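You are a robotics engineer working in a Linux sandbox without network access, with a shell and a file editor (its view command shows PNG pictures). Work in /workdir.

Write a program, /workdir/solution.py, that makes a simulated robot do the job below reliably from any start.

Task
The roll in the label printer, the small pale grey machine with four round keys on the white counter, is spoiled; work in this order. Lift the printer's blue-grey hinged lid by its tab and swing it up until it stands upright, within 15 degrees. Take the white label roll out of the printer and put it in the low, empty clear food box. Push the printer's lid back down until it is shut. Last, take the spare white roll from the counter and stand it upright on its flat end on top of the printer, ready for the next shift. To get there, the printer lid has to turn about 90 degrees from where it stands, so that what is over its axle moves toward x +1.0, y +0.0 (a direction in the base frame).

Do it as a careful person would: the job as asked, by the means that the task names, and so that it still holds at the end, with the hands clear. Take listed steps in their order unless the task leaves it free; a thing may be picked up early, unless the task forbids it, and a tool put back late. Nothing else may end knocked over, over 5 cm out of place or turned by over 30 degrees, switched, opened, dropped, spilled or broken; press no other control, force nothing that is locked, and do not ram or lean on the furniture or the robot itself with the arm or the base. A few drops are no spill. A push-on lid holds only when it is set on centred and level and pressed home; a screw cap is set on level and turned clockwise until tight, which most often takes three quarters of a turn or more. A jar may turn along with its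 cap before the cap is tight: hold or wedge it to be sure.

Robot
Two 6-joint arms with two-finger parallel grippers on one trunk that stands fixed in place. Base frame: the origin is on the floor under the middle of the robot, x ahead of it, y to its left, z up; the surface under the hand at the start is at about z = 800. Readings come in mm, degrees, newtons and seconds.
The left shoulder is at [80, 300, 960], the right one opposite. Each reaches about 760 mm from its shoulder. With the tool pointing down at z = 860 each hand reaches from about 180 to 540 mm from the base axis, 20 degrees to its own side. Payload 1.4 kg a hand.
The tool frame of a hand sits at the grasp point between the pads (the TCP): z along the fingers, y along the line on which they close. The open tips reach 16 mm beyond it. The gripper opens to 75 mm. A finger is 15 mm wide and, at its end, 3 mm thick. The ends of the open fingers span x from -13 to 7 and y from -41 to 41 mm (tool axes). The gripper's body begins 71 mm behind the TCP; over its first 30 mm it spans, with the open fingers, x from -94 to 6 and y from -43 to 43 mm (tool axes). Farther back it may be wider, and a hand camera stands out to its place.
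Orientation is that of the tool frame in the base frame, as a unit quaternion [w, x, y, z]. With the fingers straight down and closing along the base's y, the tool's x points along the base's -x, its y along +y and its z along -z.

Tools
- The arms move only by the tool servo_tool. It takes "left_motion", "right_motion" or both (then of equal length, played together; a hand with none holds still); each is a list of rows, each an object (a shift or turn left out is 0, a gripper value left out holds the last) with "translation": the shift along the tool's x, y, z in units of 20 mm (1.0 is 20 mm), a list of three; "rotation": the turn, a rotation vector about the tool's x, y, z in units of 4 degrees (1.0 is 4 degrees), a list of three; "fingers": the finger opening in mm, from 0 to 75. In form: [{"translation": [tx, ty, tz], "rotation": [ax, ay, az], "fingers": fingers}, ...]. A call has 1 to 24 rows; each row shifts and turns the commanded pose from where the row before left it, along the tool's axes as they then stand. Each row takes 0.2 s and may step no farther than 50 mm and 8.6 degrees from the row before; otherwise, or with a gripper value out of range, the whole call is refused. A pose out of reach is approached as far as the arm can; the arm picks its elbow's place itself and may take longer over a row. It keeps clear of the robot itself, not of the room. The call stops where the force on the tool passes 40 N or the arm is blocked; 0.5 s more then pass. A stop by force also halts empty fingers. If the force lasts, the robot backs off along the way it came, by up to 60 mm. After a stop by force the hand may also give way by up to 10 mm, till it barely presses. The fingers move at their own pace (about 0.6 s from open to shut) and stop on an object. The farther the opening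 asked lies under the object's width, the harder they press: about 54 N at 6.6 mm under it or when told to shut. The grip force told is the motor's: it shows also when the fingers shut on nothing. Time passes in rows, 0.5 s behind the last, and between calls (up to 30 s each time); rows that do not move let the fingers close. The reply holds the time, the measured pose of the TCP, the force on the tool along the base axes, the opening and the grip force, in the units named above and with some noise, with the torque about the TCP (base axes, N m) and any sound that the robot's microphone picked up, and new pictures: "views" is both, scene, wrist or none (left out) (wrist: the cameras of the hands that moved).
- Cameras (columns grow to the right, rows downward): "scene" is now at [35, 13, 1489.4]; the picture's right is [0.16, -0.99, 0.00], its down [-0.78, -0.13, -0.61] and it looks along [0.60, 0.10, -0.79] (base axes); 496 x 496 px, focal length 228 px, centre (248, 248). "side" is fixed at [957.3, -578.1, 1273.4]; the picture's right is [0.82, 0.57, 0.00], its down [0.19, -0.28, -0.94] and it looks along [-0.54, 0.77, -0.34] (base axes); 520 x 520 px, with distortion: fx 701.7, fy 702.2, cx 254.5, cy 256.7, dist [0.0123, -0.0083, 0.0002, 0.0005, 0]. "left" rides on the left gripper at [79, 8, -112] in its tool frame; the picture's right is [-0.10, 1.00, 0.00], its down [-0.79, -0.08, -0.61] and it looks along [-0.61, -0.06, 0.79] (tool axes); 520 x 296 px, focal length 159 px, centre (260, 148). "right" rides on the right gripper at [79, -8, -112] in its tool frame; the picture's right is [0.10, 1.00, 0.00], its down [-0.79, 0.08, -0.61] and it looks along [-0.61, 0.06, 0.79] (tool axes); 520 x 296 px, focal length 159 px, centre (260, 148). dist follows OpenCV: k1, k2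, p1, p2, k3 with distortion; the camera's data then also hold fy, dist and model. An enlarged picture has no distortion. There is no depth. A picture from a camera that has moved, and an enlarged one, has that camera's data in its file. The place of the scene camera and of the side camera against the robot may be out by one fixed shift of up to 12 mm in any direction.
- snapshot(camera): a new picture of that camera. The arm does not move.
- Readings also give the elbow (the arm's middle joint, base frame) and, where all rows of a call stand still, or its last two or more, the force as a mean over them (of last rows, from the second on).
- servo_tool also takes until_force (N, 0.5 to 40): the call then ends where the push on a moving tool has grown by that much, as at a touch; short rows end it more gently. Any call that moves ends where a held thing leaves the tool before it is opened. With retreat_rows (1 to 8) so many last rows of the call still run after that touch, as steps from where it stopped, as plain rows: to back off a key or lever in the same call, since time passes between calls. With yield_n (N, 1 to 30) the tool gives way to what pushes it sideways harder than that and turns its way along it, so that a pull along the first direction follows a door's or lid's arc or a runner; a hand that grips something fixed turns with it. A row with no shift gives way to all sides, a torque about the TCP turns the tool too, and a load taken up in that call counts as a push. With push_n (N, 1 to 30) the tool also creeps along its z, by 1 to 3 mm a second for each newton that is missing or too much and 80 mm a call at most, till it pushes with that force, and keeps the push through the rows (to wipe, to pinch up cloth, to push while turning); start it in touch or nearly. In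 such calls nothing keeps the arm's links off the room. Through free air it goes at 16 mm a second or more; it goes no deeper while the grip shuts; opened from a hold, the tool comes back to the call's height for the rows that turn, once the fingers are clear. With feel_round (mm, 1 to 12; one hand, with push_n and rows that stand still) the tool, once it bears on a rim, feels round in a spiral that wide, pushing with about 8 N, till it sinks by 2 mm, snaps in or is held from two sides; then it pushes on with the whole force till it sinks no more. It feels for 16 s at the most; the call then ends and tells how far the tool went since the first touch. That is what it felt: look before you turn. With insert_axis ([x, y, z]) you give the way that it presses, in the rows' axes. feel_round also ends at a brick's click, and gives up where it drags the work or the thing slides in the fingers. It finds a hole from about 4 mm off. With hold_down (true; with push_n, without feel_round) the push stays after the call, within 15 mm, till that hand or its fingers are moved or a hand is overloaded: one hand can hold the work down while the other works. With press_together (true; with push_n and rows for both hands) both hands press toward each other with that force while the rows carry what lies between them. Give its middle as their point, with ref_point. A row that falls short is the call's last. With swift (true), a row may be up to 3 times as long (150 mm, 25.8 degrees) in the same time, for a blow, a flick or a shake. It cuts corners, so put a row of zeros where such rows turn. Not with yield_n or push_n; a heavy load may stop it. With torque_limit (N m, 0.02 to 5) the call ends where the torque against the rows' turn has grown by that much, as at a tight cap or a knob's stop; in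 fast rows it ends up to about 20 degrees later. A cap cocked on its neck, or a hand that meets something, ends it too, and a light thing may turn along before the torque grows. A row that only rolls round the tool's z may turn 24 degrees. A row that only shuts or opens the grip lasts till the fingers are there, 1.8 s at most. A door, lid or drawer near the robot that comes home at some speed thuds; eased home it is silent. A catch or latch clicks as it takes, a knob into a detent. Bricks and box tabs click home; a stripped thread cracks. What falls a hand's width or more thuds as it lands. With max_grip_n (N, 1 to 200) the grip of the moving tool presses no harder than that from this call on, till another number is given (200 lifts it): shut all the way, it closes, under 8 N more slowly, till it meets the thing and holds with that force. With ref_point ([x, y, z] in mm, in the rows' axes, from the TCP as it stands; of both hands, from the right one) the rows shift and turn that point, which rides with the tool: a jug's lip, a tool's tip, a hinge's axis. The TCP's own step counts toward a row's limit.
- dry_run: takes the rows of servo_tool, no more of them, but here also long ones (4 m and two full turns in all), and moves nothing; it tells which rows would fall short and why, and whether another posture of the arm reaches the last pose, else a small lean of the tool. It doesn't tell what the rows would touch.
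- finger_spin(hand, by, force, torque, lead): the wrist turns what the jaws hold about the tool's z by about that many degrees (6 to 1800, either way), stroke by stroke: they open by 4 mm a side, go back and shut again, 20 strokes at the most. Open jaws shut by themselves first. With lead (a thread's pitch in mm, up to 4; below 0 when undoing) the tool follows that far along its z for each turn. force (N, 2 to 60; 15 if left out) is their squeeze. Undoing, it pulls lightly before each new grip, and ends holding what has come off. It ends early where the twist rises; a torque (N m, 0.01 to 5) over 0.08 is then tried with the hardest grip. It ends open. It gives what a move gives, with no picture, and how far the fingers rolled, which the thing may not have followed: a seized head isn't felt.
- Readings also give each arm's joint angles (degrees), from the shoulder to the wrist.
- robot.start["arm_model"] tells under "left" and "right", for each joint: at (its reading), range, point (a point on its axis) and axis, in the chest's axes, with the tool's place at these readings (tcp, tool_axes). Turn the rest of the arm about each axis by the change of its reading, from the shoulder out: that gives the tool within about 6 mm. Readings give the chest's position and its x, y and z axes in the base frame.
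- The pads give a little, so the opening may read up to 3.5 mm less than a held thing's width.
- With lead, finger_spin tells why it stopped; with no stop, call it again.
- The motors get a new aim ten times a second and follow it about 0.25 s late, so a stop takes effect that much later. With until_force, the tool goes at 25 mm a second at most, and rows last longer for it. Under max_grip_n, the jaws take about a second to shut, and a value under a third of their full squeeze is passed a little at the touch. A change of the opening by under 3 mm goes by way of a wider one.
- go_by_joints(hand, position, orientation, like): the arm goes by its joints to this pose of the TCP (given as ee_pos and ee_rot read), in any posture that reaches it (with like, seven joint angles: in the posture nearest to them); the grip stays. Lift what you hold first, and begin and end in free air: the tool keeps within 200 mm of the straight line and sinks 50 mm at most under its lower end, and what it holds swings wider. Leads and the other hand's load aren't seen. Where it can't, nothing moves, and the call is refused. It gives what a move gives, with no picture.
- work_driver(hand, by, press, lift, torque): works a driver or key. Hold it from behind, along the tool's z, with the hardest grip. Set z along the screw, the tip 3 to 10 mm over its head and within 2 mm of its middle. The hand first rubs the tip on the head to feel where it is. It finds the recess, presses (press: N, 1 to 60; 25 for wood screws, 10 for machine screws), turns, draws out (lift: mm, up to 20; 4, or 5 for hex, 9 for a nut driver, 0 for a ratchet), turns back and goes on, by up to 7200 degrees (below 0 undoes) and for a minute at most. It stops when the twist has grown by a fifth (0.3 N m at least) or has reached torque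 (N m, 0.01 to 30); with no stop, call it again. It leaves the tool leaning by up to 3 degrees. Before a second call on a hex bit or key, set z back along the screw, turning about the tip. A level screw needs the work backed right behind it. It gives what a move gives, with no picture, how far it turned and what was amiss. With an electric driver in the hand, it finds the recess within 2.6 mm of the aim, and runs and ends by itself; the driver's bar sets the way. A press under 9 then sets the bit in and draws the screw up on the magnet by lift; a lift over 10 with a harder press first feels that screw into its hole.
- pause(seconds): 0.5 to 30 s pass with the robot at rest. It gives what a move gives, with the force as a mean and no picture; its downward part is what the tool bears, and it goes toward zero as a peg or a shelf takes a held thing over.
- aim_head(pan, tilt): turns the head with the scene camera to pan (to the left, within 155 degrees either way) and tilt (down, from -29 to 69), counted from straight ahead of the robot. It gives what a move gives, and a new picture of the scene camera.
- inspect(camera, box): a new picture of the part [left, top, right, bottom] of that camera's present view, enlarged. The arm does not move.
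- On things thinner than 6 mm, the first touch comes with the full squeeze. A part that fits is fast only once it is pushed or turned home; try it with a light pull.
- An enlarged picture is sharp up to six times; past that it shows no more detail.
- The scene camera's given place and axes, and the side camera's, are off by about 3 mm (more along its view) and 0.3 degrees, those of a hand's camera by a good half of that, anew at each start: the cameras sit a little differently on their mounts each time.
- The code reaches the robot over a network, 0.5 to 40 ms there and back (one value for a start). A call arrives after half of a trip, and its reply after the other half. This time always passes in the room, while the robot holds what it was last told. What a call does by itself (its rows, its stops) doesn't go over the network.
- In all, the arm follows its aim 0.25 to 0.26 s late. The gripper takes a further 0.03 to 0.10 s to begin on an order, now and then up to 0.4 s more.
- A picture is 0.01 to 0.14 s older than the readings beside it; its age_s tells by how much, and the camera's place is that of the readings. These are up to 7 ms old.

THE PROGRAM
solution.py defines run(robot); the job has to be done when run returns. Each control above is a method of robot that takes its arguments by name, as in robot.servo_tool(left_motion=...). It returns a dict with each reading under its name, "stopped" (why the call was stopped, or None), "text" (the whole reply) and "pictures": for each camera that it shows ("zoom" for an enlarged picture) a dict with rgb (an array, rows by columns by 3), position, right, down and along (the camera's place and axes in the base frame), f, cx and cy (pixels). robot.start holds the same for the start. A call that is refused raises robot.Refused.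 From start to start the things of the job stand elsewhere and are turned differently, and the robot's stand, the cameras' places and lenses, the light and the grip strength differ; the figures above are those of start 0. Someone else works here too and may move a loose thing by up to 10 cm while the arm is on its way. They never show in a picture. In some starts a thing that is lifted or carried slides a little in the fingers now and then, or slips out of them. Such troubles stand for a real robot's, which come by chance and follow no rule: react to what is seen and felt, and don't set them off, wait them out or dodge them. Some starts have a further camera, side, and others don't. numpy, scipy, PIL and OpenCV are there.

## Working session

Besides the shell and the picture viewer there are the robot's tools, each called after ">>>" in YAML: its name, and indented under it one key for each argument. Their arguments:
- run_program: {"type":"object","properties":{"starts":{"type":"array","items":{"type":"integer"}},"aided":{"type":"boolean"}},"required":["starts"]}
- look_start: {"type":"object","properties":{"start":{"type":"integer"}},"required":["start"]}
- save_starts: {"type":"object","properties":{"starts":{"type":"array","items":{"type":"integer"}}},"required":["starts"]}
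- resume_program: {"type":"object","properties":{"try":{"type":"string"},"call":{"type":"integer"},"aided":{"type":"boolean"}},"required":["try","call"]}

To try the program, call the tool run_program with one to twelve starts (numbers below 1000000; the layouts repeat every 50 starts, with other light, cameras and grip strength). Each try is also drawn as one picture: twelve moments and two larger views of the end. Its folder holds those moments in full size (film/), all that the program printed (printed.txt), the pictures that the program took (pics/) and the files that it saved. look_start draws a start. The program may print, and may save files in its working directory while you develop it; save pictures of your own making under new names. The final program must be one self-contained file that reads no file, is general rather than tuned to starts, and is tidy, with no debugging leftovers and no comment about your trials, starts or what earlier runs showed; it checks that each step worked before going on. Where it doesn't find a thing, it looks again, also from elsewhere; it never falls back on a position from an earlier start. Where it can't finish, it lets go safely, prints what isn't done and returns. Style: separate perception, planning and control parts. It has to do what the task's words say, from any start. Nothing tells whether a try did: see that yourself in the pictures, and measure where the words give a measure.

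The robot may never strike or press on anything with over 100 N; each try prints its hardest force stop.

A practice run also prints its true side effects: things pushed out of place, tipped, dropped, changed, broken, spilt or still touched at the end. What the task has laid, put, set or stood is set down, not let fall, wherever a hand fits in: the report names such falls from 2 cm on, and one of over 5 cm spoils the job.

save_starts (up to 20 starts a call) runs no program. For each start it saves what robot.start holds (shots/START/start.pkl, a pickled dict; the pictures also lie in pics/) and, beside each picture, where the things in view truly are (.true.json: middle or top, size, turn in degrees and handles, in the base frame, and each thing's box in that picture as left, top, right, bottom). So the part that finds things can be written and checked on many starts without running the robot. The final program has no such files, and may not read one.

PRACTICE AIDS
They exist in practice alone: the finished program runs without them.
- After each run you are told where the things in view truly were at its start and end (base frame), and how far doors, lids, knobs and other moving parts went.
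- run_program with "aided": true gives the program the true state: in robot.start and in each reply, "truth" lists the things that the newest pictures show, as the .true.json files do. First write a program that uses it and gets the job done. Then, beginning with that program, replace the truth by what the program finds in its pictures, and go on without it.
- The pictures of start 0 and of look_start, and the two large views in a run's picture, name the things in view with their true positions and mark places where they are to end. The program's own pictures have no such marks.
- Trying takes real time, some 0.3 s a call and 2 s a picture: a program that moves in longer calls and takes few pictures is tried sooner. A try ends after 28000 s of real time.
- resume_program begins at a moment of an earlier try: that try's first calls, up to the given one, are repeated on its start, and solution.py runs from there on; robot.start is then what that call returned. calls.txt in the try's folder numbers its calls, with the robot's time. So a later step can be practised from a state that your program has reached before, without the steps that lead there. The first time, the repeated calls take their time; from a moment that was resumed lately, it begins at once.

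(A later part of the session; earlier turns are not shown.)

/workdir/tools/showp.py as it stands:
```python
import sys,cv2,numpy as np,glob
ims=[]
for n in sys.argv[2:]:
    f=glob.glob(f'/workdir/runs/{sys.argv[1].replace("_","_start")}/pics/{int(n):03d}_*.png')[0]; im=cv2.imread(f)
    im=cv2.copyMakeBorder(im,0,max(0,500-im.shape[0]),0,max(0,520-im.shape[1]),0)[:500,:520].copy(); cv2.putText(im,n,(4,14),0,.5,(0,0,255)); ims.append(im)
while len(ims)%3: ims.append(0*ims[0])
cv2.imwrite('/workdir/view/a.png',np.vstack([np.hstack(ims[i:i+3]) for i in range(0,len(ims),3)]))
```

>>> run_program:
  starts: [1029,1030,1031,1032,1033,1034,1035,1036,1037,1038,1039,1040]

```text
start 1029: the program ran to its end; ended at 327 s after 160 calls; force stops 0; side effects: none; picture: runs/027_start1029/film.png
truly, at the start (base frame, mm): printer lid middle [518.0, 73.0, 889.0], turned to -0.0 degrees (shut 0.0, open 105.0); sample box middle [415.0, 377.0, 830.0], turned -142.0 degrees; label roll middle [368.0, -143.0, 829.0], turned 4.0 degrees; label printer middle [477.0, 123.0, 842.0], turned -140.0 degrees; biscuit price key middle [482.0, 204.0, 887.0], slid to -0.0 (shut 0.0, open 2.0); rusk price key middle [453.0, 180.0, 887.0], slid to -0.0 (shut 0.0, open 2.0); sweets price key middle [425.0, 156.0, 887.0], slid to -0.0 (shut 0.0, open 2.0); print key middle [396.0, 132.0, 887.0], slid to -0.0 (shut 0.0, open 2.0); ink pad middle [600.0, -330.0, 808.0], turned -90.0 degrees; rubber stamp middle [600.0, -190.0, 839.0], turned -90.0 degrees; shop scale tare button middle [696.0, 260.0, 864.0], slid to -0.0 (shut 0.0, open 2.0); left counter drawer middle [520.0, 160.0, 645.0], slid to 0.0 (shut 0.0, open 380.0); old price card middle [697.0, -340.0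, 800.0], turned -90.0 degrees; empty roll core middle [675.0, -145.0, 808.0], turned -150.0 degrees; right counter drawer middle [520.0, -520.0, 645.0], slid to 0.0 (shut 0.0, open 380.0); label printer cord middle [628.0, -36.0, 816.0]
truly, at the end (base frame, mm): printer lid middle [518.0, 73.0, 889.0], turned to -0.0 degrees (shut 0.0, open 105.0); label roll middle [417.0, 382.0, 831.0], turned -47.0 degrees; sample box middle [415.0, 377.0, 830.0], turned -142.0 degrees; label roll middle [519.0, 72.0, 919.0], turned 17.0 degrees; label printer middle [477.0, 123.0, 842.0], turned -140.0 degrees; rusk price key middle [453.0, 180.0, 887.0], slid to -0.0 (shut 0.0, open 2.0); biscuit price key middle [482.0, 204.0, 887.0], slid to -0.0 (shut 0.0, open 2.0); sweets price key middle [425.0, 156.0, 887.0], slid to -0.0 (shut 0.0, open 2.0); print key middle [396.0, 132.0, 887.0], slid to -0.0 (shut 0.0, open 2.0); scan key middle [515.0, 660.0, 829.0], slid to -0.0 (shut 0.0, open 2.0); price checker middle [530.0, 660.0, 814.0], turned -90.0 degrees; microfibre cloth middle [521.0, -681.0, 803.0], its own corners [[355.0, -511.0, 803.0], [353.0, -835.0, 804.0], [676.0, -843.0, 803.0], [678.0, -520.0, 805.0]], 100% lying open; ink pad middle [600.0, -330.0, 808.0], turned -90.0 degrees
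truly, parts that move: printer lid turns from 0 (shut) to 105 (open) degrees: -0 at the start, -0 to 89.1 on the way, -0 at the end; biscuit price key slides from 0 (shut) to 2 (open) mm: -0 at the start, -0 to -0 on the way, -0 at the end; rusk price key slides from 0 (shut) to 2 (open) mm: -0 at the start, -0 to -0 on the way, -0 at the end; sweets price key slides from 0 (shut) to 2 (open) mm: -0 at the start, -0 to -0 on the way, -0 at the end; print key slides from 0 (shut) to 2 (open) mm: -0 at the start, -0 to -0 on the way, -0 at the end; shop scale tare button slides from 0 (shut) to 2 (open) mm: -0 at the start, -0 to -0 on the way, -0 at the end; left counter drawer slides from 0 (shut) to 380 (open) mm: 0 at the start, 0 to 0 on the way, 0 at the end; right counter drawer slides from 0 (shut) to 380 (open) mm: 0 at the start, 0 to 0 on the way, 0 at the end
Done.

start 1030: the program ran to its end; ended at 378 s after 193 calls; force stops 0; side effects: none; picture: runs/027_start1030/film.png
truly, at the start (base frame, mm): printer lid middle [573.0, 11.0, 889.0], turned to -0.0 degrees (shut 0.0, open 105.0); sample box middle [472.0, 304.0, 830.0], turned -166.0 degrees; label roll middle [565.0, -208.0, 829.0], turned -86.0 degrees; label printer middle [512.0, -12.0, 842.0], turned -69.0 degrees; print key middle [477.0, -86.0, 887.0], slid to -0.0 (shut 0.0, open 2.0); ink pad middle [650.0, -330.0, 808.0], turned -90.0 degrees; sweets price key middle [464.0, -51.0, 887.0], slid to -0.0 (shut 0.0, open 2.0); rubber stamp middle [650.0, -190.0, 839.0], turned -90.0 degrees; biscuit price key middle [437.0, 19.0, 887.0], slid to -0.0 (shut 0.0, open 2.0); rusk price key middle [450.0, -16.0, 887.0], slid to -0.0 (shut 0.0, open 2.0); left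 counter drawer middle [570.0, 160.0, 645.0], slid to 0.0 (shut 0.0, open 380.0); shop scale tare button middle [746.0, 260.0, 864.0], slid to -0.0 (shut 0.0, open 2.0); old price card middle [747.0, -340.0, 800.0], turned -90.0 degrees; right counter drawer middle [570.0, -520.0, 645.0], slid to 0.0 (shut 0.0, open 380.0); empty roll core middle [725.0, -145.0, 808.0], turned -150.0 degrees; scan key middle [565.0, 660.0, 829.0], slid to -0.0 (shut 0.0, open 2.0)
truly, at the end (base frame, mm): printer lid middle [573.0, 11.0, 889.0], turned to -0.0 degrees (shut 0.0, open 105.0); label roll middle [476.0, 309.0, 831.0], turned 109.0 degrees; sample box middle [472.0, 304.0, 830.0], turned -166.0 degrees; label roll middle [573.0, 8.0, 919.0], turned -63.0 degrees; label printer middle [512.0, -12.0, 842.0], turned -69.0 degrees; scan key middle [565.0, 660.0, 829.0], slid to -0.0 (shut 0.0, open 2.0); price checker middle [580.0, 660.0, 814.0], turned -90.0 degrees; print key middle [477.0, -86.0, 887.0], slid to -0.0 (shut 0.0, open 2.0)
truly, parts that move: printer lid turns from 0 (shut) to 105 (open) degrees: -0 at the start, -0 to 90.2 on the way, -0 at the end; print key slides from 0 (shut) to 2 (open) mm: -0 at the start, -0 to -0 on the way, -0 at the end; sweets price key slides from 0 (shut) to 2 (open) mm: -0 at the start, -0 to -0 on the way, -0 at the end; biscuit price key slides from 0 (shut) to 2 (open) mm: -0 at the start, -0 to -0 on the way, -0 at the end; rusk price key slides from 0 (shut) to 2 (open) mm: -0 at the start, -0 to -0 on the way, -0 at the end; left counter drawer slides from 0 (shut) to 380 (open) mm: 0 at the start, 0 to 0 on the way, 0 at the end; shop scale tare button slides from 0 (shut) to 2 (open) mm: -0 at the start, -0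 to -0 on the way, -0 at the end; right counter drawer slides from 0 (shut) to 380 (open) mm: 0 at the start, 0 to 0 on the way, 0 at the end
Done.

start 1031: the program ran to its end; ended at 405 s after 211 calls; force stops 0; side effects: none; picture: runs/027_start1031/film.png
truly, at the start (base frame, mm): printer lid middle [582.0, -37.0, 889.0], turned to -0.0 degrees (shut 0.0, open 105.0); sample box middle [630.0, 249.0, 830.0], turned 32.0 degrees; label roll middle [444.0, -309.0, 829.0], turned -105.0 degrees; label printer middle [530.0, 1.0, 842.0], turned -126.0 degrees; label printer cord middle [508.0, -157.0, 818.0]; label printer plug middle [567.0, -193.0, 821.0], turned -90.0 degrees; biscuit price key middle [515.0, 82.0, 887.0], slid to -0.0 (shut 0.0, open 2.0); rusk price key middle [493.0, 52.0, 887.0], slid to -0.0 (shut 0.0, open 2.0); sweets price key middle [471.0, 21.0, 887.0], slid to -0.0 (shut 0.0, open 2.0); ink pad middle [700.0, -330.0, 808.0], turned -90.0 degrees; print key middle [449.0, -9.0, 887.0], slid to -0.0 (shut 0.0, open 2.0); rubber stamp middle [700.0, -190.0, 839.0], turned -90.0 degrees; left counter drawer middle [620.0, 160.0, 645.0], slid to 0.0 (shut 0.0, open 380.0); right counter drawer middle [620.0, -520.0, 645.0], slid to 0.0 (shut 0.0, open 380.0); shop scale tare button middle [796.0, 260.0, 864.0], slid to -0.0 (shut 0.0, open 2.0); old price card middle [797.0, -340.0, 800.0], turned -90.0 degrees
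truly, at the end (base frame, mm): printer lid middle [582.0, -37.0, 889.0], turned to -0.0 degrees (shut 0.0, open 105.0); label roll middle [621.0, 240.0, 831.0], turned 125.0 degrees; sample box middle [630.0, 249.0, 830.0], turned 32.0 degrees; label roll middle [582.0, -32.0, 919.0], turned -79.0 degrees; label printer middle [530.0, 1.0, 842.0], turned -126.0 degrees; label printer cord middle [508.0, -157.0, 818.0]
truly, parts that move: printer lid turns from 0 (shut) to 105 (open) degrees: -0 at the start, -0 to 90 on the way, -0 at the end; biscuit price key slides from 0 (shut) to 2 (open) mm: -0 at the start, -0 to -0 on the way, -0 at the end; rusk price key slides from 0 (shut) to 2 (open) mm: -0 at the start, -0 to -0 on the way, -0 at the end; sweets price key slides from 0 (shut) to 2 (open) mm: -0 at the start, -0 to -0 on the way, -0 at the end; print key slides from 0 (shut) to 2 (open) mm: -0 at the start, -0 to -0 on the way, -0 at the end; left counter drawer slides from 0 (shut) to 380 (open) mm: 0 at the start, 0 to 0 on the way, 0 at the end; right counter drawer slides from 0 (shut) to 380 (open) mm: 0 at the start, 0 to 0 on the way, 0 at the end; shop scale tare button slides from 0 (shut) to 2 (open) mm: -0 at the start, -0 to -0 on the way, -0 at the end
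Looking again: the right hand closed to 0 mm instead of 54 mm.
Done.

start 1032: the program ran to its end; ended at 620 s after 293 calls; force stops 0; side effects: none; picture: runs/027_start1032/film.png
truly, at the start (base frame, mm): printer lid middle [574.0, 122.0, 889.0], turned to -0.0 degrees (shut 0.0, open 105.0); sample box middle [484.0, 358.0, 830.0], turned 154.0 degrees; label roll middle [570.0, -158.0, 829.0], turned 175.0 degrees; label printer middle [555.0, 60.0, 842.0], turned -17.0 degrees; ink pad middle [650.0, -280.0, 808.0], turned -90.0 degrees; biscuit price key middle [484.0, 19.0, 887.0], slid to -0.0 (shut 0.0, open 2.0); rubber stamp middle [650.0, -140.0, 839.0], turned -90.0 degrees; left counter drawer middle [570.0, 210.0, 645.0], slid to 0.0 (shut 0.0, open 380.0); rusk price key middle [520.0, 9.0, 887.0], slid to -0.0 (shut 0.0, open 2.0); sweets price key middle [556.0, -2.0, 887.0], slid to -0.0 (shut 0.0, open 2.0); right counter drawer middle [570.0, -470.0, 645.0], slid to 0.0 (shut 0.0, open 380.0); print key middle [592.0, -13.0, 887.0], slid to -0.0 (shut 0.0, open 2.0); shop scale tare button middle [746.0, 310.0, 864.0], slid to -0.0 (shut 0.0, open 2.0); old price card middle [747.0, -290.0, 800.0], turned -90.0 degrees; microfibre cloth middle [571.0, -631.0, 803.0], its own corners [[405.0, -461.0, 803.0], [403.0, -785.0, 804.0], [726.0, -793.0, 803.0], [728.0, -470.0, 805.0]], 100% lying open; empty roll core middle [725.0, -95.0, 808.0], turned -150.0 degrees
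truly, at the end (base frame, mm): printer lid middle [566.0, 119.0, 889.0], turned to -0.0 degrees (shut 0.0, open 105.0); label roll middle [485.0, 357.0, 831.0], turned -119.0 degrees; sample box middle [484.0, 358.0, 830.0], turned 154.0 degrees; label roll middle [563.0, 123.0, 919.0], turned -128.0 degrees; label printer middle [545.0, 58.0, 842.0], turned -19.0 degrees; microfibre cloth middle [571.0, -631.0, 803.0], its own corners [[405.0, -461.0, 803.0], [403.0, -785.0, 804.0], [726.0, -793.0, 803.0], [728.0, -470.0, 805.0]], 100% lying open
truly, parts that move: printer lid turns from 0 (shut) to 105 (open) degrees: -0 at the start, -0 to 89.1 on the way, -0 at the end; biscuit price key slides from 0 (shut) to 2 (open) mm: -0 at the start, -0 to -0 on the way, -0 at the end; left counter drawer slides from 0 (shut) to 380 (open) mm: 0 at the start, 0 to 0 on the way, 0 at the end; rusk price key slides from 0 (shut) to 2 (open) mm: -0 at the start, -0 to -0 on the way, -0 at the end; sweets price key slides from 0 (shut) to 2 (open) mm: -0 at the start, -0 to -0 on the way, -0 at the end; right counter drawer slides from 0 (shut) to 380 (open) mm: 0 at the start, 0 to 0 on the way, 0 at the end; print key slides from 0 (shut) to 2 (open) mm: -0 at the start, -0 to -0 on the way, -0 at the end; shop scale tare button slides from 0 (shut) to 2 (open) mm: -0 at the start, -0 to -0 on the way, -0 at the end
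Done.

start 1033: the program ran to its end; ended at 437 s after 224 calls; force stops 0; side effects: none; picture: runs/027_start1033/film.png
truly, at the start (base frame, mm): printer lid middle [648.0, -64.0, 889.0], turned to -0.0 degrees (shut 0.0, open 105.0); sample box middle [586.0, 228.0, 830.0], turned -75.0 degrees; label roll middle [504.0, -234.0, 829.0], turned -106.0 degrees; label printer middle [586.0, -45.0, 842.0], turned -107.0 degrees; print key middle [513.0, -82.0, 887.0], slid to -0.0 (shut 0.0, open 2.0); sweets price key middle [524.0, -46.0, 887.0], slid to -0.0 (shut 0.0, open 2.0); biscuit price key middle [545.0, 26.0, 887.0], slid to -0.0 (shut 0.0, open 2.0); rusk price key middle [535.0, -10.0, 887.0], slid to -0.0 (shut 0.0, open 2.0); ink pad middle [750.0, -380.0, 808.0], turned -90.0 degrees; rubber stamp middle [750.0, -240.0, 839.0], turned -90.0 degrees; left counter drawer middle [670.0, 110.0, 645.0], slid to 0.0 (shut 0.0, open 380.0); scan key middle [665.0, 610.0, 829.0], slid to -0.0 (shut 0.0, open 2.0); price checker middle [680.0, 610.0, 814.0], turned -90.0 degrees; label printer cord middle [794.0, -146.0, 814.0]; empty roll core middle [825.0, -195.0, 808.0], turned -150.0 degrees
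truly, at the end (base frame, mm): printer lid middle [648.0, -64.0, 889.0], turned to -0.0 degrees (shut 0.0, open 105.0); label roll middle [589.0, 233.0, 831.0], turned 14.0 degrees; sample box middle [586.0, 228.0, 830.0], turned -75.0 degrees; label roll middle [649.0, -64.0, 919.0], turned -99.0 degrees; label printer middle [586.0, -45.0, 842.0], turned -107.0 degrees
truly, parts that move: printer lid turns from 0 (shut) to 105 (open) degrees: -0 at the start, -0 to 92.1 on the way, -0 at the end; print key slides from 0 (shut) to 2 (open) mm: -0 at the start, -0 to -0 on the way, -0 at the end; sweets price key slides from 0 (shut) to 2 (open) mm: -0 at the start, -0 to -0 on the way, -0 at the end; biscuit price key slides from 0 (shut) to 2 (open) mm: -0 at the start, -0 to -0 on the way, -0 at the end; rusk price key slides from 0 (shut) to 2 (open) mm: -0 at the start, -0 to -0 on the way, -0 at the end; left counter drawer slides from 0 (shut) to 380 (open) mm: 0 at the start, 0 to 0 on the way, 0 at the end; scan key slides from 0 (shut) to 2 (open) mm: -0 at the start, -0 to -0 on the way, -0 at the end; shop scale tare button slides from 0 (shut) to 2 (open) mm: -0 at the start, -0 to -0 on the way, -0 at the end
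Done.

start 1034: the program ran to its end; ended at 326 s after 161 calls; force stops 0; side effects: none; picture: runs/027_start1034/film.png
truly, at the start (base frame, mm): printer lid middle [485.0, 13.0, 889.0], turned to -0.0 degrees (shut 0.0, open 105.0); sample box middle [455.0, 242.0, 830.0], turned 117.0 degrees; label roll middle [478.0, -339.0, 829.0], turned -174.0 degrees; label printer middle [434.0, -27.0, 842.0], turned -52.0 degrees; print key middle [421.0, -108.0, 887.0], slid to -0.0 (shut 0.0, open 2.0); ink pad middle [600.0, -380.0, 808.0], turned -90.0 degrees; rubber stamp middle [600.0, -240.0, 839.0], turned -90.0 degrees; sweets price key middle [398.0, -78.0, 887.0], slid to -0.0 (shut 0.0, open 2.0); rusk price key middle [376.0, -48.0, 887.0], slid to -0.0 (shut 0.0, open 2.0); biscuit price key middle [353.0, -18.0, 887.0], slid to -0.0 (shut 0.0, open 2.0); empty roll core middle [675.0, -195.0, 808.0], turned -150.0 degrees; shop scale tare button middle [696.0, 210.0, 864.0], slid to -0.0 (shut 0.0, open 2.0); old price card middle [697.0, -390.0, 800.0], turned -90.0 degrees; left counter drawer middle [520.0, 110.0, 645.0], slid to 0.0 (shut 0.0, open 380.0); scan key middle [515.0, 610.0, 829.0], slid to -0.0 (shut 0.0, open 2.0); label printer cord middle [672.0, -102.0, 813.0]
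truly, at the end (base frame, mm): printer lid middle [485.0, 13.0, 889.0], turned to -0.0 degrees (shut 0.0, open 105.0); label roll middle [452.0, 243.0, 831.0], turned 24.0 degrees; sample box middle [455.0, 242.0, 830.0], turned 117.0 degrees; label roll middle [484.0, 17.0, 919.0], turned -134.0 degrees; label printer middle [434.0, -27.0, 842.0], turned -52.0 degrees; scan key middle [515.0, 610.0, 829.0], slid to -0.0 (shut 0.0, open 2.0); price checker middle [530.0, 610.0, 814.0], turned -90.0 degrees; print key middle [421.0, -107.0, 887.0], slid to -0.0 (shut 0.0, open 2.0); ink pad middle [600.0, -380.0, 808.0], turned -90.0 degrees; sweets price key middle [398.0, -78.0, 887.0], slid to -0.0 (shut 0.0, open 2.0); rusk price key middle [376.0, -48.0, 887.0], slid to -0.0 (shut 0.0, open 2.0)
truly, parts that move: printer lid turns from 0 (shut) to 105 (open) degrees: -0 at the start, -0 to 87.8 on the way, -0 at the end; print key slides from 0 (shut) to 2 (open) mm: -0 at the start, -0 to -0 on the way, -0 at the end; sweets price key slides from 0 (shut) to 2 (open) mm: -0 at the start, -0 to -0 on the way, -0 at the end; rusk price key slides from 0 (shut) to 2 (open) mm: -0 at the start, -0 to -0 on the way, -0 at the end; biscuit price key slides from 0 (shut) to 2 (open) mm: -0 at the start, -0 to -0 on the way, -0 at the end; shop scale tare button slides from 0 (shut) to 2 (open) mm: -0 at the start, -0 to -0 on the way, -0 at the end; left counter drawer slides from 0 (shut) to 380 (open) mm: 0 at the start, 0 to 0 on the way, 0 at the end; scan key slides from 0 (shut) to 2 (open) mm: -0 at the start, -0 to -0 on the way, -0 at the end
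Done.

start 1035: the program ran to its end; ended at 291 s after 145 calls; force stops 0; side effects: none; picture: runs/027_start1035/film.png
truly, at the start (base frame, mm): printer lid middle [488.0, -29.0, 889.0], turned to -0.0 degrees (shut 0.0, open 105.0); sample box middle [518.0, 270.0, 830.0], turned 108.0 degrees; label roll middle [357.0, -204.0, 829.0], turned -130.0 degrees; label printer middle [425.0, -15.0, 842.0], turned -103.0 degrees; ink pad middle [550.0, -330.0, 808.0], turned -90.0 degrees; rubber stamp middle [550.0, -190.0, 839.0], turned -90.0 degrees; biscuit price key middle [379.0, 53.0, 887.0], slid to -0.0 (shut 0.0, open 2.0); print key middle [354.0, -57.0, 887.0], slid to -0.0 (shut 0.0, open 2.0); shop scale tare button middle [646.0, 260.0, 864.0], slid to -0.0 (shut 0.0, open 2.0); old price card middle [647.0, -340.0, 800.0], turned -90.0 degrees; sweets price key middle [363.0, -21.0, 887.0], slid to -0.0 (shut 0.0, open 2.0); rusk price key middle [371.0, 16.0, 887.0], slid to -0.0 (shut 0.0, open 2.0); left counter drawer middle [470.0, 160.0, 645.0], slid to 0.0 (shut 0.0, open 380.0); empty roll core middle [625.0, -145.0, 808.0], turned 109.0 degrees; label printer cord middle [629.0, -120.0, 818.0]; right counter drawer middle [470.0, -520.0, 645.0], slid to 0.0 (shut 0.0, open 380.0)
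truly, at the end (base frame, mm): printer lid middle [488.0, -29.0, 889.0], turned to -0.0 degrees (shut 0.0, open 105.0); label roll middle [522.0, 267.0, 831.0], turned 17.0 degrees; sample box middle [518.0, 270.0, 830.0], turned 108.0 degrees; label roll middle [487.0, -30.0, 919.0], turned -117.0 degrees; label printer middle [425.0, -15.0, 842.0], turned -103.0 degrees; price checker middle [480.0, 660.0, 814.0], turned -90.0 degrees; ink pad middle [550.0, -330.0, 808.0], turned -90.0 degrees; microfibre cloth middle [471.0, -681.0, 803.0], its own corners [[305.0, -511.0, 803.0], [303.0, -835.0, 804.0], [626.0, -843.0, 803.0], [628.0, -520.0, 805.0]], 100% lying open; print key middle [354.0, -57.0, 887.0], slid to -0.0 (shut 0.0, open 2.0); biscuit price key middle [379.0, 53.0, 887.0], slid to -0.0 (shut 0.0, open 2.0); right counter drawer middle [470.0, -520.0, 645.0], slid to 0.0 (shut 0.0, open 380.0); rubber stamp middle [550.0, -190.0, 839.0], turned -90.0 degrees
truly, parts that move: printer lid turns from 0 (shut) to 105 (open) degrees: -0 at the start, -0 to 87.1 on the way, -0 at the end; biscuit price key slides from 0 (shut) to 2 (open) mm: -0 at the start, -0 to -0 on the way, -0 at the end; print key slides from 0 (shut) to 2 (open) mm: -0 at the start, -0 to -0 on the way, -0 at the end; shop scale tare button slides from 0 (shut) to 2 (open) mm: -0 at the start, -0 to -0 on the way, -0 at the end; sweets price key slides from 0 (shut) to 2 (open) mm: -0 at the start, -0 to -0 on the way, -0 at the end; rusk price key slides from 0 (shut) to 2 (open) mm: -0 at the start, -0 to -0 on the way, -0 at the end; left counter drawer slides from 0 (shut) to 380 (open) mm: 0 at the start, 0 to 0 on the way, 0 at the end; right counter drawer slides from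 0 (shut) to 380 (open) mm: 0 at the start, 0 to 0 on the way, 0 at the end
Done.

start 1036: the program ran to its end; ended at 392 s after 198 calls; force stops 0; side effects: none; picture: runs/027_start1036/film.png
truly, at the start (base frame, mm): printer lid middle [487.0, -98.0, 889.0], turned to -0.0 degrees (shut 0.0, open 105.0); sample box middle [577.0, 326.0, 830.0], turned -114.0 degrees; label roll middle [503.0, -351.0, 829.0], turned 177.0 degrees; label printer middle [467.0, -160.0, 842.0], turned -17.0 degrees; rusk price key middle [432.0, -211.0, 887.0], slid to -0.0 (shut 0.0, open 2.0); biscuit price key middle [396.0, -200.0, 887.0], slid to -0.0 (shut 0.0, open 2.0); sweets price key middle [467.0, -222.0, 887.0], slid to -0.0 (shut 0.0, open 2.0); print key middle [503.0, -234.0, 887.0], slid to -0.0 (shut 0.0, open 2.0); ink pad middle [650.0, -380.0, 808.0], turned -90.0 degrees; rubber stamp middle [650.0, -240.0, 839.0], turned -90.0 degrees; empty roll core middle [725.0, -195.0, 808.0], turned -150.0 degrees; left counter drawer middle [570.0, 110.0, 645.0], slid to 0.0 (shut 0.0, open 380.0); scan key middle [565.0, 610.0, 829.0], slid to -0.0 (shut 0.0, open 2.0); shop scale tare button middle [746.0, 210.0, 864.0], slid to -0.0 (shut 0.0, open 2.0); price checker middle [580.0, 610.0, 814.0], turned -90.0 degrees; old price card middle [747.0, -390.0, 800.0], turned -90.0 degrees
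truly, at the end (base frame, mm): printer lid middle [487.0, -98.0, 889.0], turned to -0.0 degrees (shut 0.0, open 105.0); label roll middle [573.0, 329.0, 831.0], turned -25.0 degrees; sample box middle [577.0, 326.0, 830.0], turned -113.0 degrees; label roll middle [489.0, -95.0, 919.0], turned -159.0 degrees; label printer middle [467.0, -160.0, 842.0], turned -17.0 degrees; biscuit price key middle [396.0, -200.0, 887.0], slid to -0.0 (shut 0.0, open 2.0); rusk price key middle [432.0, -211.0, 887.0], slid to -0.0 (shut 0.0, open 2.0); sweets price key middle [467.0, -222.0, 887.0], slid to -0.0 (shut 0.0, open 2.0); print key middle [503.0, -234.0, 887.0], slid to -0.0 (shut 0.0, open 2.0); scan key middle [565.0, 610.0, 829.0], slid to -0.0 (shut 0.0, open 2.0); price checker middle [580.0, 610.0, 814.0], turned -90.0 degrees; ink pad middle [650.0, -380.0, 808.0], turned -90.0 degrees
truly, parts that move: printer lid turns from 0 (shut) to 105 (open) degrees: -0 at the start, -0 to 90 on the way, -0 at the end; rusk price key slides from 0 (shut) to 2 (open) mm: -0 at the start, -0 to -0 on the way, -0 at the end; biscuit price key slides from 0 (shut) to 2 (open) mm: -0 at the start, -0 to -0 on the way, -0 at the end; sweets price key slides from 0 (shut) to 2 (open) mm: -0 at the start, -0 to -0 on the way, -0 at the end; print key slides from 0 (shut) to 2 (open) mm: -0 at the start, -0 to -0 on the way, -0 at the end; left counter drawer slides from 0 (shut) to 380 (open) mm: 0 at the start, 0 to 0 on the way, 0 at the end; scan key slides from 0 (shut) to 2 (open) mm: -0 at the start, -0 to -0 on the way, -0 at the end; shop scale tare button slides from 0 (shut) to 2 (open) mm: -0 at the start, -0 to -0 on the way, -0 at the end
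Done.

start 1037: the program ran to its end; ended at 309 s after 153 calls; force stops 0; side effects: none; picture: runs/027_start1037/film.png
truly, at the start (base frame, mm): printer lid middle [559.0, 55.0, 889.0], turned to -0.0 degrees (shut 0.0, open 105.0); sample box middle [486.0, 342.0, 830.0], turned 171.0 degrees; label roll middle [375.0, -87.0, 829.0], turned -89.0 degrees; label printer middle [495.0, 52.0, 842.0], turned -87.0 degrees; biscuit price key middle [433.0, 106.0, 887.0], slid to -0.0 (shut 0.0, open 2.0); ink pad middle [600.0, -280.0, 808.0], turned -90.0 degrees; rusk price key middle [434.0, 68.0, 887.0], slid to -0.0 (shut 0.0, open 2.0); rubber stamp middle [600.0, -140.0, 839.0], turned -90.0 degrees; sweets price key middle [436.0, 31.0, 887.0], slid to -0.0 (shut 0.0, open 2.0); left counter drawer middle [520.0, 210.0, 645.0], slid to 0.0 (shut 0.0, open 380.0); shop scale tare button middle [696.0, 310.0, 864.0], slid to -0.0 (shut 0.0, open 2.0); print key middle [438.0, -6.0, 887.0], slid to -0.0 (shut 0.0, open 2.0); old price card middle [697.0, -290.0, 800.0], turned -90.0 degrees; right counter drawer middle [520.0, -470.0, 645.0], slid to 0.0 (shut 0.0, open 380.0); empty roll core middle [675.0, -95.0, 808.0], turned -150.0 degrees; microfibre cloth middle [521.0, -631.0, 803.0], its own corners [[355.0, -461.0, 803.0], [353.0, -785.0, 804.0], [676.0, -793.0, 803.0], [678.0, -470.0, 805.0]], 100% lying open
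truly, at the end (base frame, mm): printer lid middle [559.0, 55.0, 889.0], turned to -0.0 degrees (shut 0.0, open 105.0); label roll middle [488.0, 343.0, 831.0], turned -106.0 degrees; sample box middle [486.0, 342.0, 830.0], turned 171.0 degrees; label roll middle [564.0, 50.0, 919.0], turned -72.0 degrees; label printer middle [495.0, 52.0, 842.0], turned -87.0 degrees; microfibre cloth middle [521.0, -631.0, 803.0], its own corners [[355.0, -461.0, 803.0], [353.0, -785.0, 804.0], [676.0, -793.0, 803.0], [678.0, -470.0, 805.0]], 100% lying open; scan key middle [515.0, 710.0, 829.0], slid to -0.0 (shut 0.0, open 2.0); biscuit price key middle [433.0, 106.0, 887.0], slid to -0.0 (shut 0.0, open 2.0); price checker middle [530.0, 710.0, 814.0], turned -90.0 degrees; ink pad middle [600.0, -280.0, 808.0], turned -90.0 degrees; rusk price key middle [434.0, 68.0, 887.0], slid to -0.0 (shut 0.0, open 2.0)
truly, parts that move: printer lid turns from 0 (shut) to 105 (open) degrees: -0 at the start, -0 to 87.4 on the way, -0 at the end; biscuit price key slides from 0 (shut) to 2 (open) mm: -0 at the start, -0 to -0 on the way, -0 at the end; rusk price key slides from 0 (shut) to 2 (open) mm: -0 at the start, -0 to -0 on the way, -0 at the end; sweets price key slides from 0 (shut) to 2 (open) mm: -0 at the start, -0 to -0 on the way, -0 at the end; left counter drawer slides from 0 (shut) to 380 (open) mm: 0 at the start, 0 to 0 on the way, 0 at the end; shop scale tare button slides from 0 (shut) to 2 (open) mm: -0 at the start, -0 to -0 on the way, -0 at the end; print key slides from 0 (shut) to 2 (open) mm: -0 at the start, -0 to -0 on the way, -0 at the end; right counter drawer slides from 0 (shut) to 380 (open) mm: 0 at the start, 0 to 0 on the way, 0 at the end
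Done.

start 1038: the program ran to its end; ended at 350 s after 175 calls; force stops 0; side effects: none; picture: runs/027_start1038/film.png
truly, at the start (base frame, mm): printer lid middle [535.0, 12.0, 889.0], turned to -0.0 degrees (shut 0.0, open 105.0); sample box middle [483.0, 263.0, 830.0], turned 49.0 degrees; label roll middle [412.0, -341.0, 829.0], turned 108.0 degrees; label printer middle [473.0, 32.0, 842.0], turned -107.0 degrees; ink pad middle [600.0, -330.0, 808.0], turned -90.0 degrees; biscuit price key middle [433.0, 103.0, 887.0], slid to -0.0 (shut 0.0, open 2.0); rusk price key middle [422.0, 68.0, 887.0], slid to -0.0 (shut 0.0, open 2.0); rubber stamp middle [600.0, -190.0, 839.0], turned -90.0 degrees; sweets price key middle [411.0, 32.0, 887.0], slid to -0.0 (shut 0.0, open 2.0); print key middle [399.0, -4.0, 887.0], slid to -0.0 (shut 0.0, open 2.0); shop scale tare button middle [696.0, 260.0, 864.0], slid to -0.0 (shut 0.0, open 2.0); left counter drawer middle [520.0, 160.0, 645.0], slid to 0.0 (shut 0.0, open 380.0); old price card middle [697.0, -340.0, 800.0], turned -90.0 degrees; empty roll core middle [674.0, -145.0, 808.0], turned 26.0 degrees; label printer cord middle [670.0, -95.0, 812.0]; right counter drawer middle [520.0, -520.0, 645.0], slid to 0.0 (shut 0.0, open 380.0)
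truly, at the end (base frame, mm): printer lid middle [535.0, 12.0, 889.0], turned to -0.0 degrees (shut 0.0, open 105.0); label roll middle [479.0, 262.0, 831.0], turned -33.0 degrees; sample box middle [483.0, 263.0, 830.0], turned 49.0 degrees; label roll middle [534.0, 13.0, 919.0], turned 146.0 degrees; label printer middle [473.0, 32.0, 842.0], turned -108.0 degrees; scan key middle [515.0, 660.0, 829.0], slid to -0.0 (shut 0.0, open 2.0); price checker middle [530.0, 660.0, 814.0], turned -90.0 degrees; biscuit price key middle [433.0, 103.0, 887.0], slid to -0.0 (shut 0.0, open 2.0); microfibre cloth middle [521.0, -681.0, 803.0], its own corners [[355.0, -511.0, 803.0], [353.0, -835.0, 804.0], [676.0, -843.0, 803.0], [678.0, -520.0, 805.0]], 100% lying open; ink pad middle [600.0, -330.0, 808.0], turned -90.0 degrees; rusk price key middle [422.0, 68.0, 887.0], slid to -0.0 (shut 0.0, open 2.0)
truly, parts that move: printer lid turns from 0 (shut) to 105 (open) degrees: -0 at the start, -0 to 92.5 on the way, -0 at the end; biscuit price key slides from 0 (shut) to 2 (open) mm: -0 at the start, -0 to -0 on the way, -0 at the end; rusk price key slides from 0 (shut) to 2 (open) mm: -0 at the start, -0 to -0 on the way, -0 at the end; sweets price key slides from 0 (shut) to 2 (open) mm: -0 at the start, -0 to -0 on the way, -0 at the end; print key slides from 0 (shut) to 2 (open) mm: -0 at the start, -0 to -0 on the way, -0 at the end; shop scale tare button slides from 0 (shut) to 2 (open) mm: -0 at the start, -0 to -0 on the way, -0 at the end; left counter drawer slides from 0 (shut) to 380 (open) mm: 0 at the start, 0 to 0 on the way, 0 at the end; right counter drawer slides from 0 (shut) to 380 (open) mm: 0 at the start, 0 to 0 on the way, 0 at the end
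Done.

start 1039: the program ran to its end; ended at 370 s after 183 calls; force stops 0; side effects: none; picture: runs/027_start1039/film.png
truly, at the start (base frame, mm): printer lid middle [550.0, 51.0, 889.0], turned to -0.0 degrees (shut 0.0, open 105.0); sample box middle [504.0, 360.0, 830.0], turned -15.0 degrees; label roll middle [469.0, -242.0, 829.0], turned -74.0 degrees; label printer middle [488.0, 35.0, 842.0], turned -76.0 degrees; ink pad middle [600.0, -330.0, 808.0], turned -90.0 degrees; biscuit price key middle [416.0, 75.0, 887.0], slid to -0.0 (shut 0.0, open 2.0); rubber stamp middle [600.0, -190.0, 839.0], turned -90.0 degrees; rusk price key middle [426.0, 38.0, 887.0], slid to -0.0 (shut 0.0, open 2.0); print key middle [444.0, -34.0, 887.0], slid to -0.0 (shut 0.0, open 2.0); sweets price key middle [435.0, 2.0, 887.0], slid to -0.0 (shut 0.0, open 2.0); shop scale tare button middle [696.0, 260.0, 864.0], slid to -0.0 (shut 0.0, open 2.0); left counter drawer middle [520.0, 160.0, 645.0], slid to 0.0 (shut 0.0, open 380.0); old price card middle [697.0, -340.0, 800.0], turned -90.0 degrees; empty roll core middle [675.0, -145.0, 808.0], turned -150.0 degrees; right counter drawer middle [520.0, -520.0, 645.0], slid to 0.0 (shut 0.0, open 380.0); label printer cord middle [702.0, -80.0, 814.0]
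truly, at the end (base frame, mm): printer lid middle [550.0, 51.0, 889.0], turned to -0.0 degrees (shut 0.0, open 105.0); label roll middle [504.0, 361.0, 831.0], turned -106.0 degrees; sample box middle [504.0, 360.0, 830.0], turned -15.0 degrees; label roll middle [554.0, 56.0, 919.0], turned -40.0 degrees; label printer middle [488.0, 35.0, 842.0], turned -76.0 degrees; scan key middle [515.0, 660.0, 829.0], slid to -0.0 (shut 0.0, open 2.0); price checker middle [530.0, 660.0, 814.0], turned -90.0 degrees; ink pad middle [600.0, -330.0, 808.0], turned -90.0 degrees; microfibre cloth middle [521.0, -681.0, 803.0], its own corners [[355.0, -511.0, 803.0], [353.0, -835.0, 804.0], [676.0, -843.0, 803.0], [678.0, -520.0, 805.0]], 100% lying open; biscuit price key middle [416.0, 75.0, 887.0], slid to -0.0 (shut 0.0, open 2.0)
truly, parts that move: printer lid turns from 0 (shut) to 105 (open) degrees: -0 at the start, -0 to 90.1 on the way, -0 at the end; biscuit price key slides from 0 (shut) to 2 (open) mm: -0 at the start, -0 to -0 on the way, -0 at the end; rusk price key slides from 0 (shut) to 2 (open) mm: -0 at the start, -0 to -0 on the way, -0 at the end; print key slides from 0 (shut) to 2 (open) mm: -0 at the start, -0 to -0 on the way, -0 at the end; sweets price key slides from 0 (shut) to 2 (open) mm: -0 at the start, -0 to -0 on the way, -0 at the end; shop scale tare button slides from 0 (shut) to 2 (open) mm: -0 at the start, -0 to -0 on the way, -0 at the end; left counter drawer slides from 0 (shut) to 380 (open) mm: 0 at the start, 0 to 0 on the way, 0 at the end; right counter drawer slides from 0 (shut) to 380 (open) mm: 0 at the start, 0 to 0 on the way, 0 at the end
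Done.

start 1040: the program ran to its end; ended at 328 s after 162 calls; force stops 0; side effects: none; picture: runs/027_start1040/film.png
truly, at the start (base frame, mm): printer lid middle [542.0, -30.0, 889.0], turned to -0.0 degrees (shut 0.0, open 105.0); sample box middle [405.0, 177.0, 830.0], turned -122.0 degrees; label roll middle [519.0, -178.0, 829.0], turned 122.0 degrees; label printer middle [477.0, -30.0, 842.0], turned -90.0 degrees; ink pad middle [600.0, -380.0, 808.0], turned -90.0 degrees; print key middle [418.0, -86.0, 887.0], slid to -0.0 (shut 0.0, open 2.0); rubber stamp middle [600.0, -240.0, 839.0], turned -90.0 degrees; sweets price key middle [418.0, -49.0, 887.0], slid to -0.0 (shut 0.0, open 2.0); biscuit price key middle [418.0, 26.0, 887.0], slid to -0.0 (shut 0.0, open 2.0); rusk price key middle [418.0, -11.0, 887.0], slid to -0.0 (shut 0.0, open 2.0); empty roll core middle [675.0, -195.0, 808.0], turned -150.0 degrees; shop scale tare button middle [696.0, 210.0, 864.0], slid to -0.0 (shut 0.0, open 2.0); old price card middle [697.0, -390.0, 800.0], turned -90.0 degrees; left counter drawer middle [520.0, 110.0, 645.0], slid to 0.0 (shut 0.0, open 380.0); scan key middle [515.0, 610.0, 829.0], slid to -0.0 (shut 0.0, open 2.0); label printer cord middle [694.0, -149.0, 812.0]
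truly, at the end (base frame, mm): printer lid middle [542.0, -30.0, 889.0], turned to -0.0 degrees (shut 0.0, open 105.0); label roll middle [412.0, 179.0, 831.0], turned -155.0 degrees; sample box middle [405.0, 177.0, 830.0], turned -122.0 degrees; label roll middle [545.0, -28.0, 919.0], turned 100.0 degrees; label printer middle [478.0, -30.0, 842.0], turned -90.0 degrees; scan key middle [515.0, 610.0, 829.0], slid to -0.0 (shut 0.0, open 2.0); price checker middle [530.0, 610.0, 814.0], turned -90.0 degrees; ink pad middle [600.0, -380.0, 808.0], turned -90.0 degrees; print key middle [418.0, -86.0, 887.0], slid to -0.0 (shut 0.0, open 2.0); microfibre cloth middle [521.0, -731.0, 803.0], its own corners [[355.0, -561.0, 803.0], [353.0, -885.0, 804.0], [676.0, -893.0, 803.0], [678.0, -570.0, 805.0]], 100% lying open
truly, parts that move: printer lid turns from 0 (shut) to 105 (open) degrees: -0 at the start, -0 to 86.2 on the way, -0 at the end; print key slides from 0 (shut) to 2 (open) mm: -0 at the start, -0 to -0 on the way, -0 at the end; sweets price key slides from 0 (shut) to 2 (open) mm: -0 at the start, -0 to -0 on the way, -0 at the end; biscuit price key slides from 0 (shut) to 2 (open) mm: -0 at the start, -0 to -0 on the way, -0 at the end; rusk price key slides from 0 (shut) to 2 (open) mm: -0 at the start, -0 to -0 on the way, -0 at the end; shop scale tare button slides from 0 (shut) to 2 (open) mm: -0 at the start, -0 to -0 on the way, -0 at the end; left counter drawer slides from 0 (shut) to 380 (open) mm: 0 at the start, 0 to 0 on the way, 0 at the end; scan key slides from 0 (shut) to 2 (open) mm: -0 at the start, -0 to -0 on the way, -0 at the end
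Done.
```

View /workdir/runs/027_start1031/film.png

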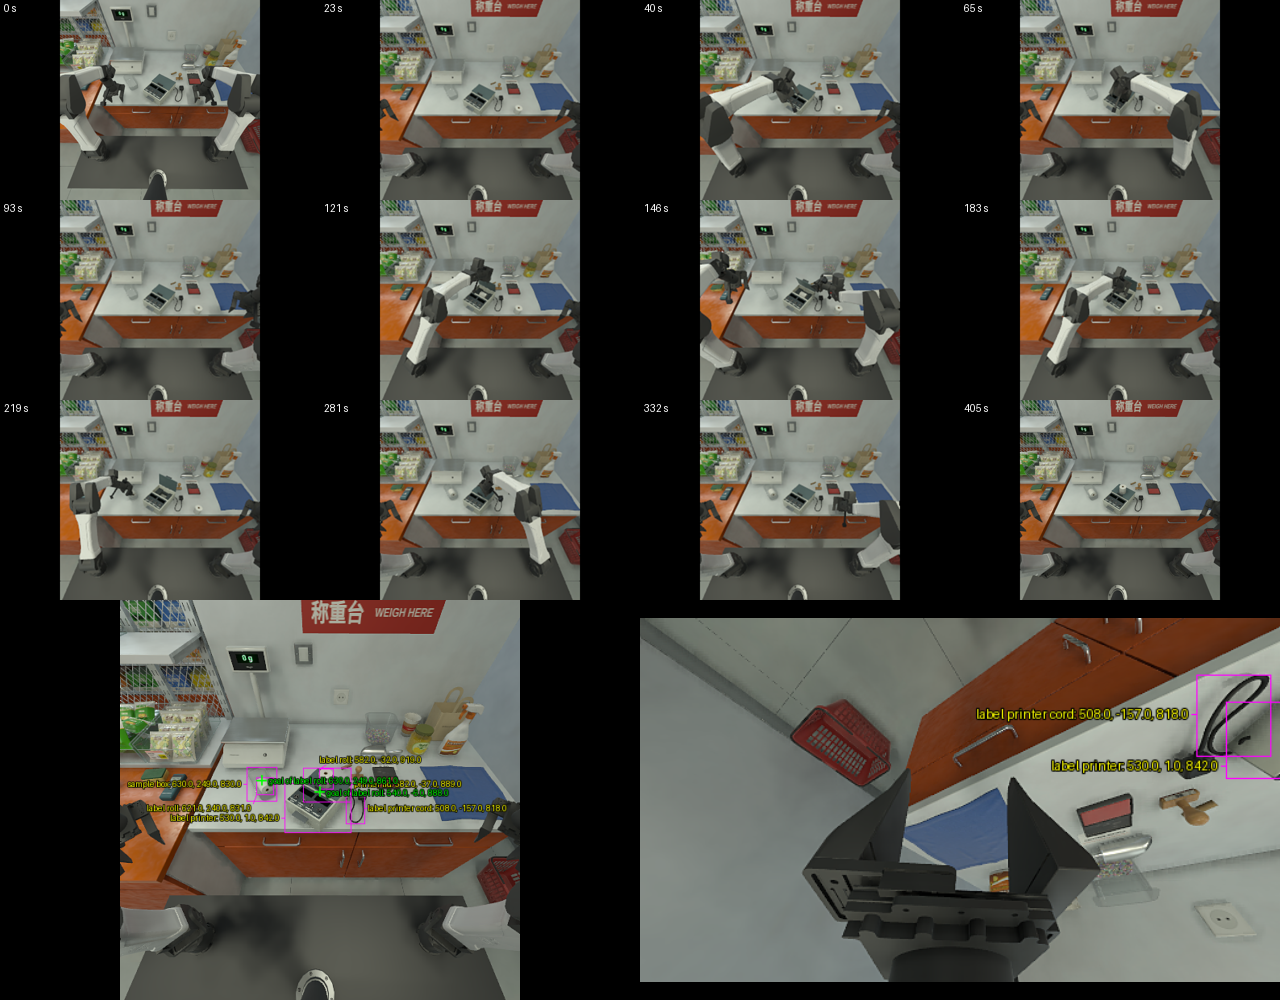

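View /workdir/runs/027_start1032/film.png

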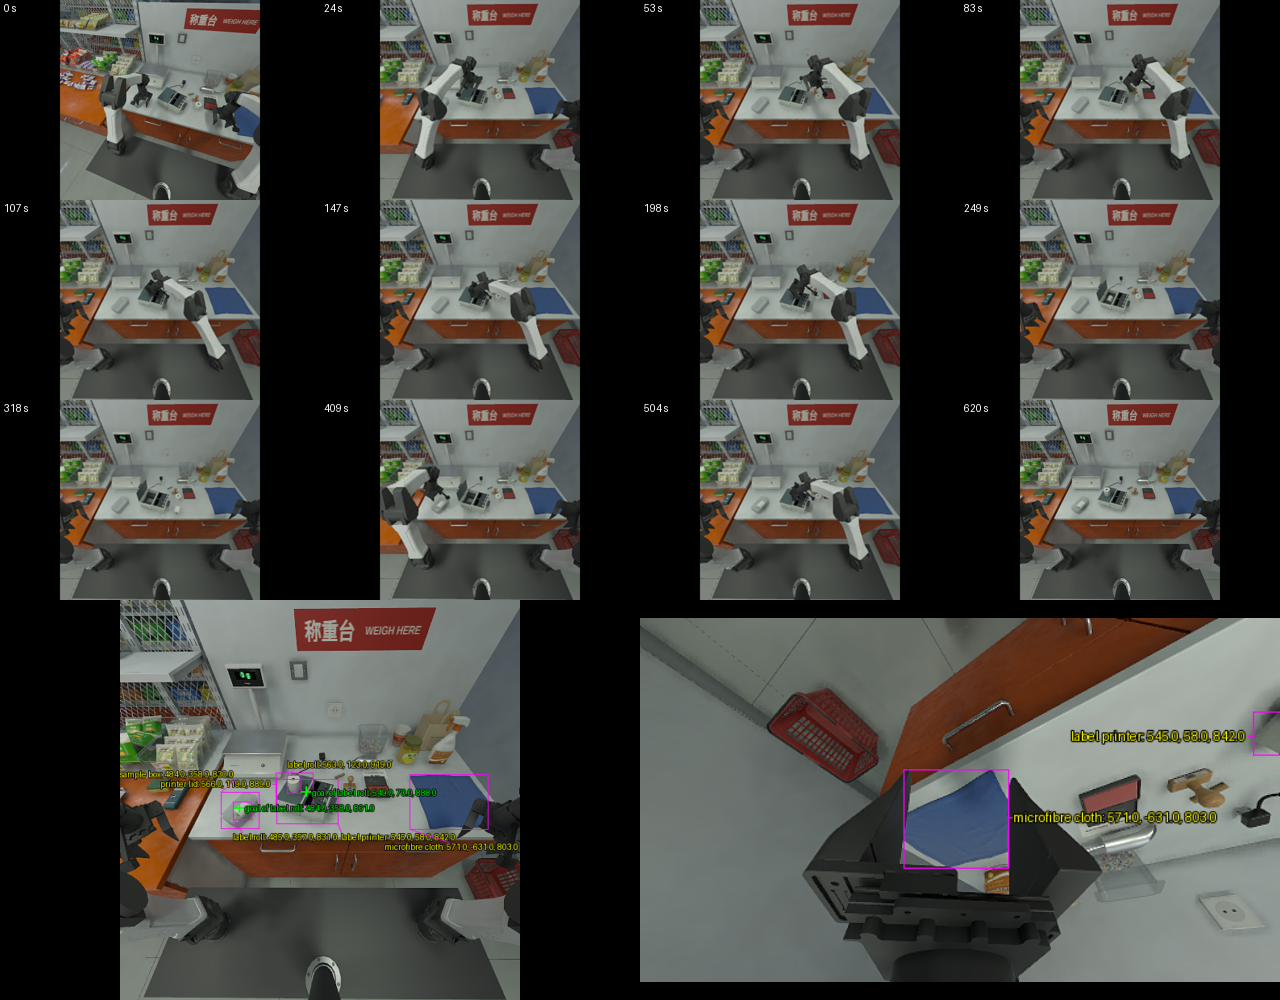

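```bash
cd /workdir; ls runs/027_start1031/pics | grep png | tail -75 | tr '\n' ' '; sed -n 135,211p runs/027_start1031/calls.txt | cut -c1-60 | paste - - - -
```

```text
000_left.png 000_right.png 000_scene.png 000_side.png 006_scene.png 007_zoom.png 008_zoom.png 009_zoom.png 010_zoom.png 012_zoom.png 013_zoom.png 014_zoom.png 019_zoom.png 023_zoom.png 027_zoom.png 034_zoom.png 038_zoom.png 042_zoom.png 046_zoom.png 051_zoom.png 058_zoom.png 061_zoom.png 075_zoom.png 097_zoom.png 098_zoom.png 102_zoom.png 104_zoom.png 122_zoom.png 135_zoom.png 136_zoom.png 137_zoom.png 142_zoom.png 145_zoom.png 159_zoom.png 175_zoom.png 176_zoom.png 177_zoom.png 178_zoom.png 180_zoom.png 183_zoom.png 186_zoom.png 189_zoom.png 194_zoom.png 212_zoom.png 213_zoom.png 215_zoom.png 216_zoom.png 219_zoom.png 231_zoom.png 232_zoom.png 246_zoom.png 247_zoom.png 248_zoom.png 135 279.3 s servo_tool	136 280.0 s servo_tool	137 280.9 s servo_tool	138 281.9 s servo_tool
139 282.8 s servo_tool	140 285.3 s servo_tool	141 290.6 s servo_tool	142 291.4 s servo_tool
143 293.7 s servo_tool	144 293.8 s inspect	145 294.3 s inspect	146 294.9 s inspect
147 295.9 s inspect	148 296.4 s inspect	149 300.6 s servo_tool	150 301.5 s servo_tool
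151 301.5 s inspect	152 305.3 s servo_tool	153 306.2 s servo_tool	154 306.2 s inspect
155 309.9 s servo_tool	156 310.8 s servo_tool	157 310.8 s inspect	158 314.3 s servo_tool
159 320.7 s servo_tool	160 321.6 s servo_tool	161 321.6 s inspect	162 323.3 s servo_tool
163 324.4 s servo_tool	164 325.9 s servo_tool	165 327.1 s servo_tool	166 328.0 s servo_tool
167 328.9 s servo_tool	168 329.8 s servo_tool	169 330.8 s servo_tool	170 331.7 s servo_tool
171 332.6 s servo_tool	172 333.5 s servo_tool	173 337.9 s servo_tool	174 338.8 s servo_tool
175 340.7 s servo_tool	176 345.5 s servo_tool	177 348.6 s servo_tool	178 348.6 s inspect
179 349.2 s inspect	180 350.2 s inspect	181 350.7 s inspect	182 357.3 s servo_tool
183 358.2 s servo_tool	184 358.2 s inspect	185 359.8 s servo_tool	186 361.0 s servo_tool
187 362.3 s servo_tool	188 363.2 s servo_tool	189 364.1 s servo_tool	190 366.9 s servo_tool
191 370.0 s servo_tool	192 376.3 s servo_tool	193 378.8 s servo_tool	194 379.7 s servo_tool
195 379.7 s inspect	196 379.9 s inspect	197 383.5 s servo_tool	198 384.8 s servo_tool
199 386.1 s servo_tool	200 387.3 s servo_tool	201 388.6 s servo_tool	202 389.5 s servo_tool
203 390.4 s servo_tool	204 392.0 s servo_tool	205 394.7 s servo_tool	206 400.0 s servo_tool
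207 401.6 s servo_tool	208 403.5 s servo_tool	209 403.5 s inspect	210 404.2 s inspect
211 405.0 s inspect			
```

```bash
cd /workdir; python3 tools/showp.py 027_1031 178 180 189 194 215 216 219 231 248
```

```text
(no output)
```

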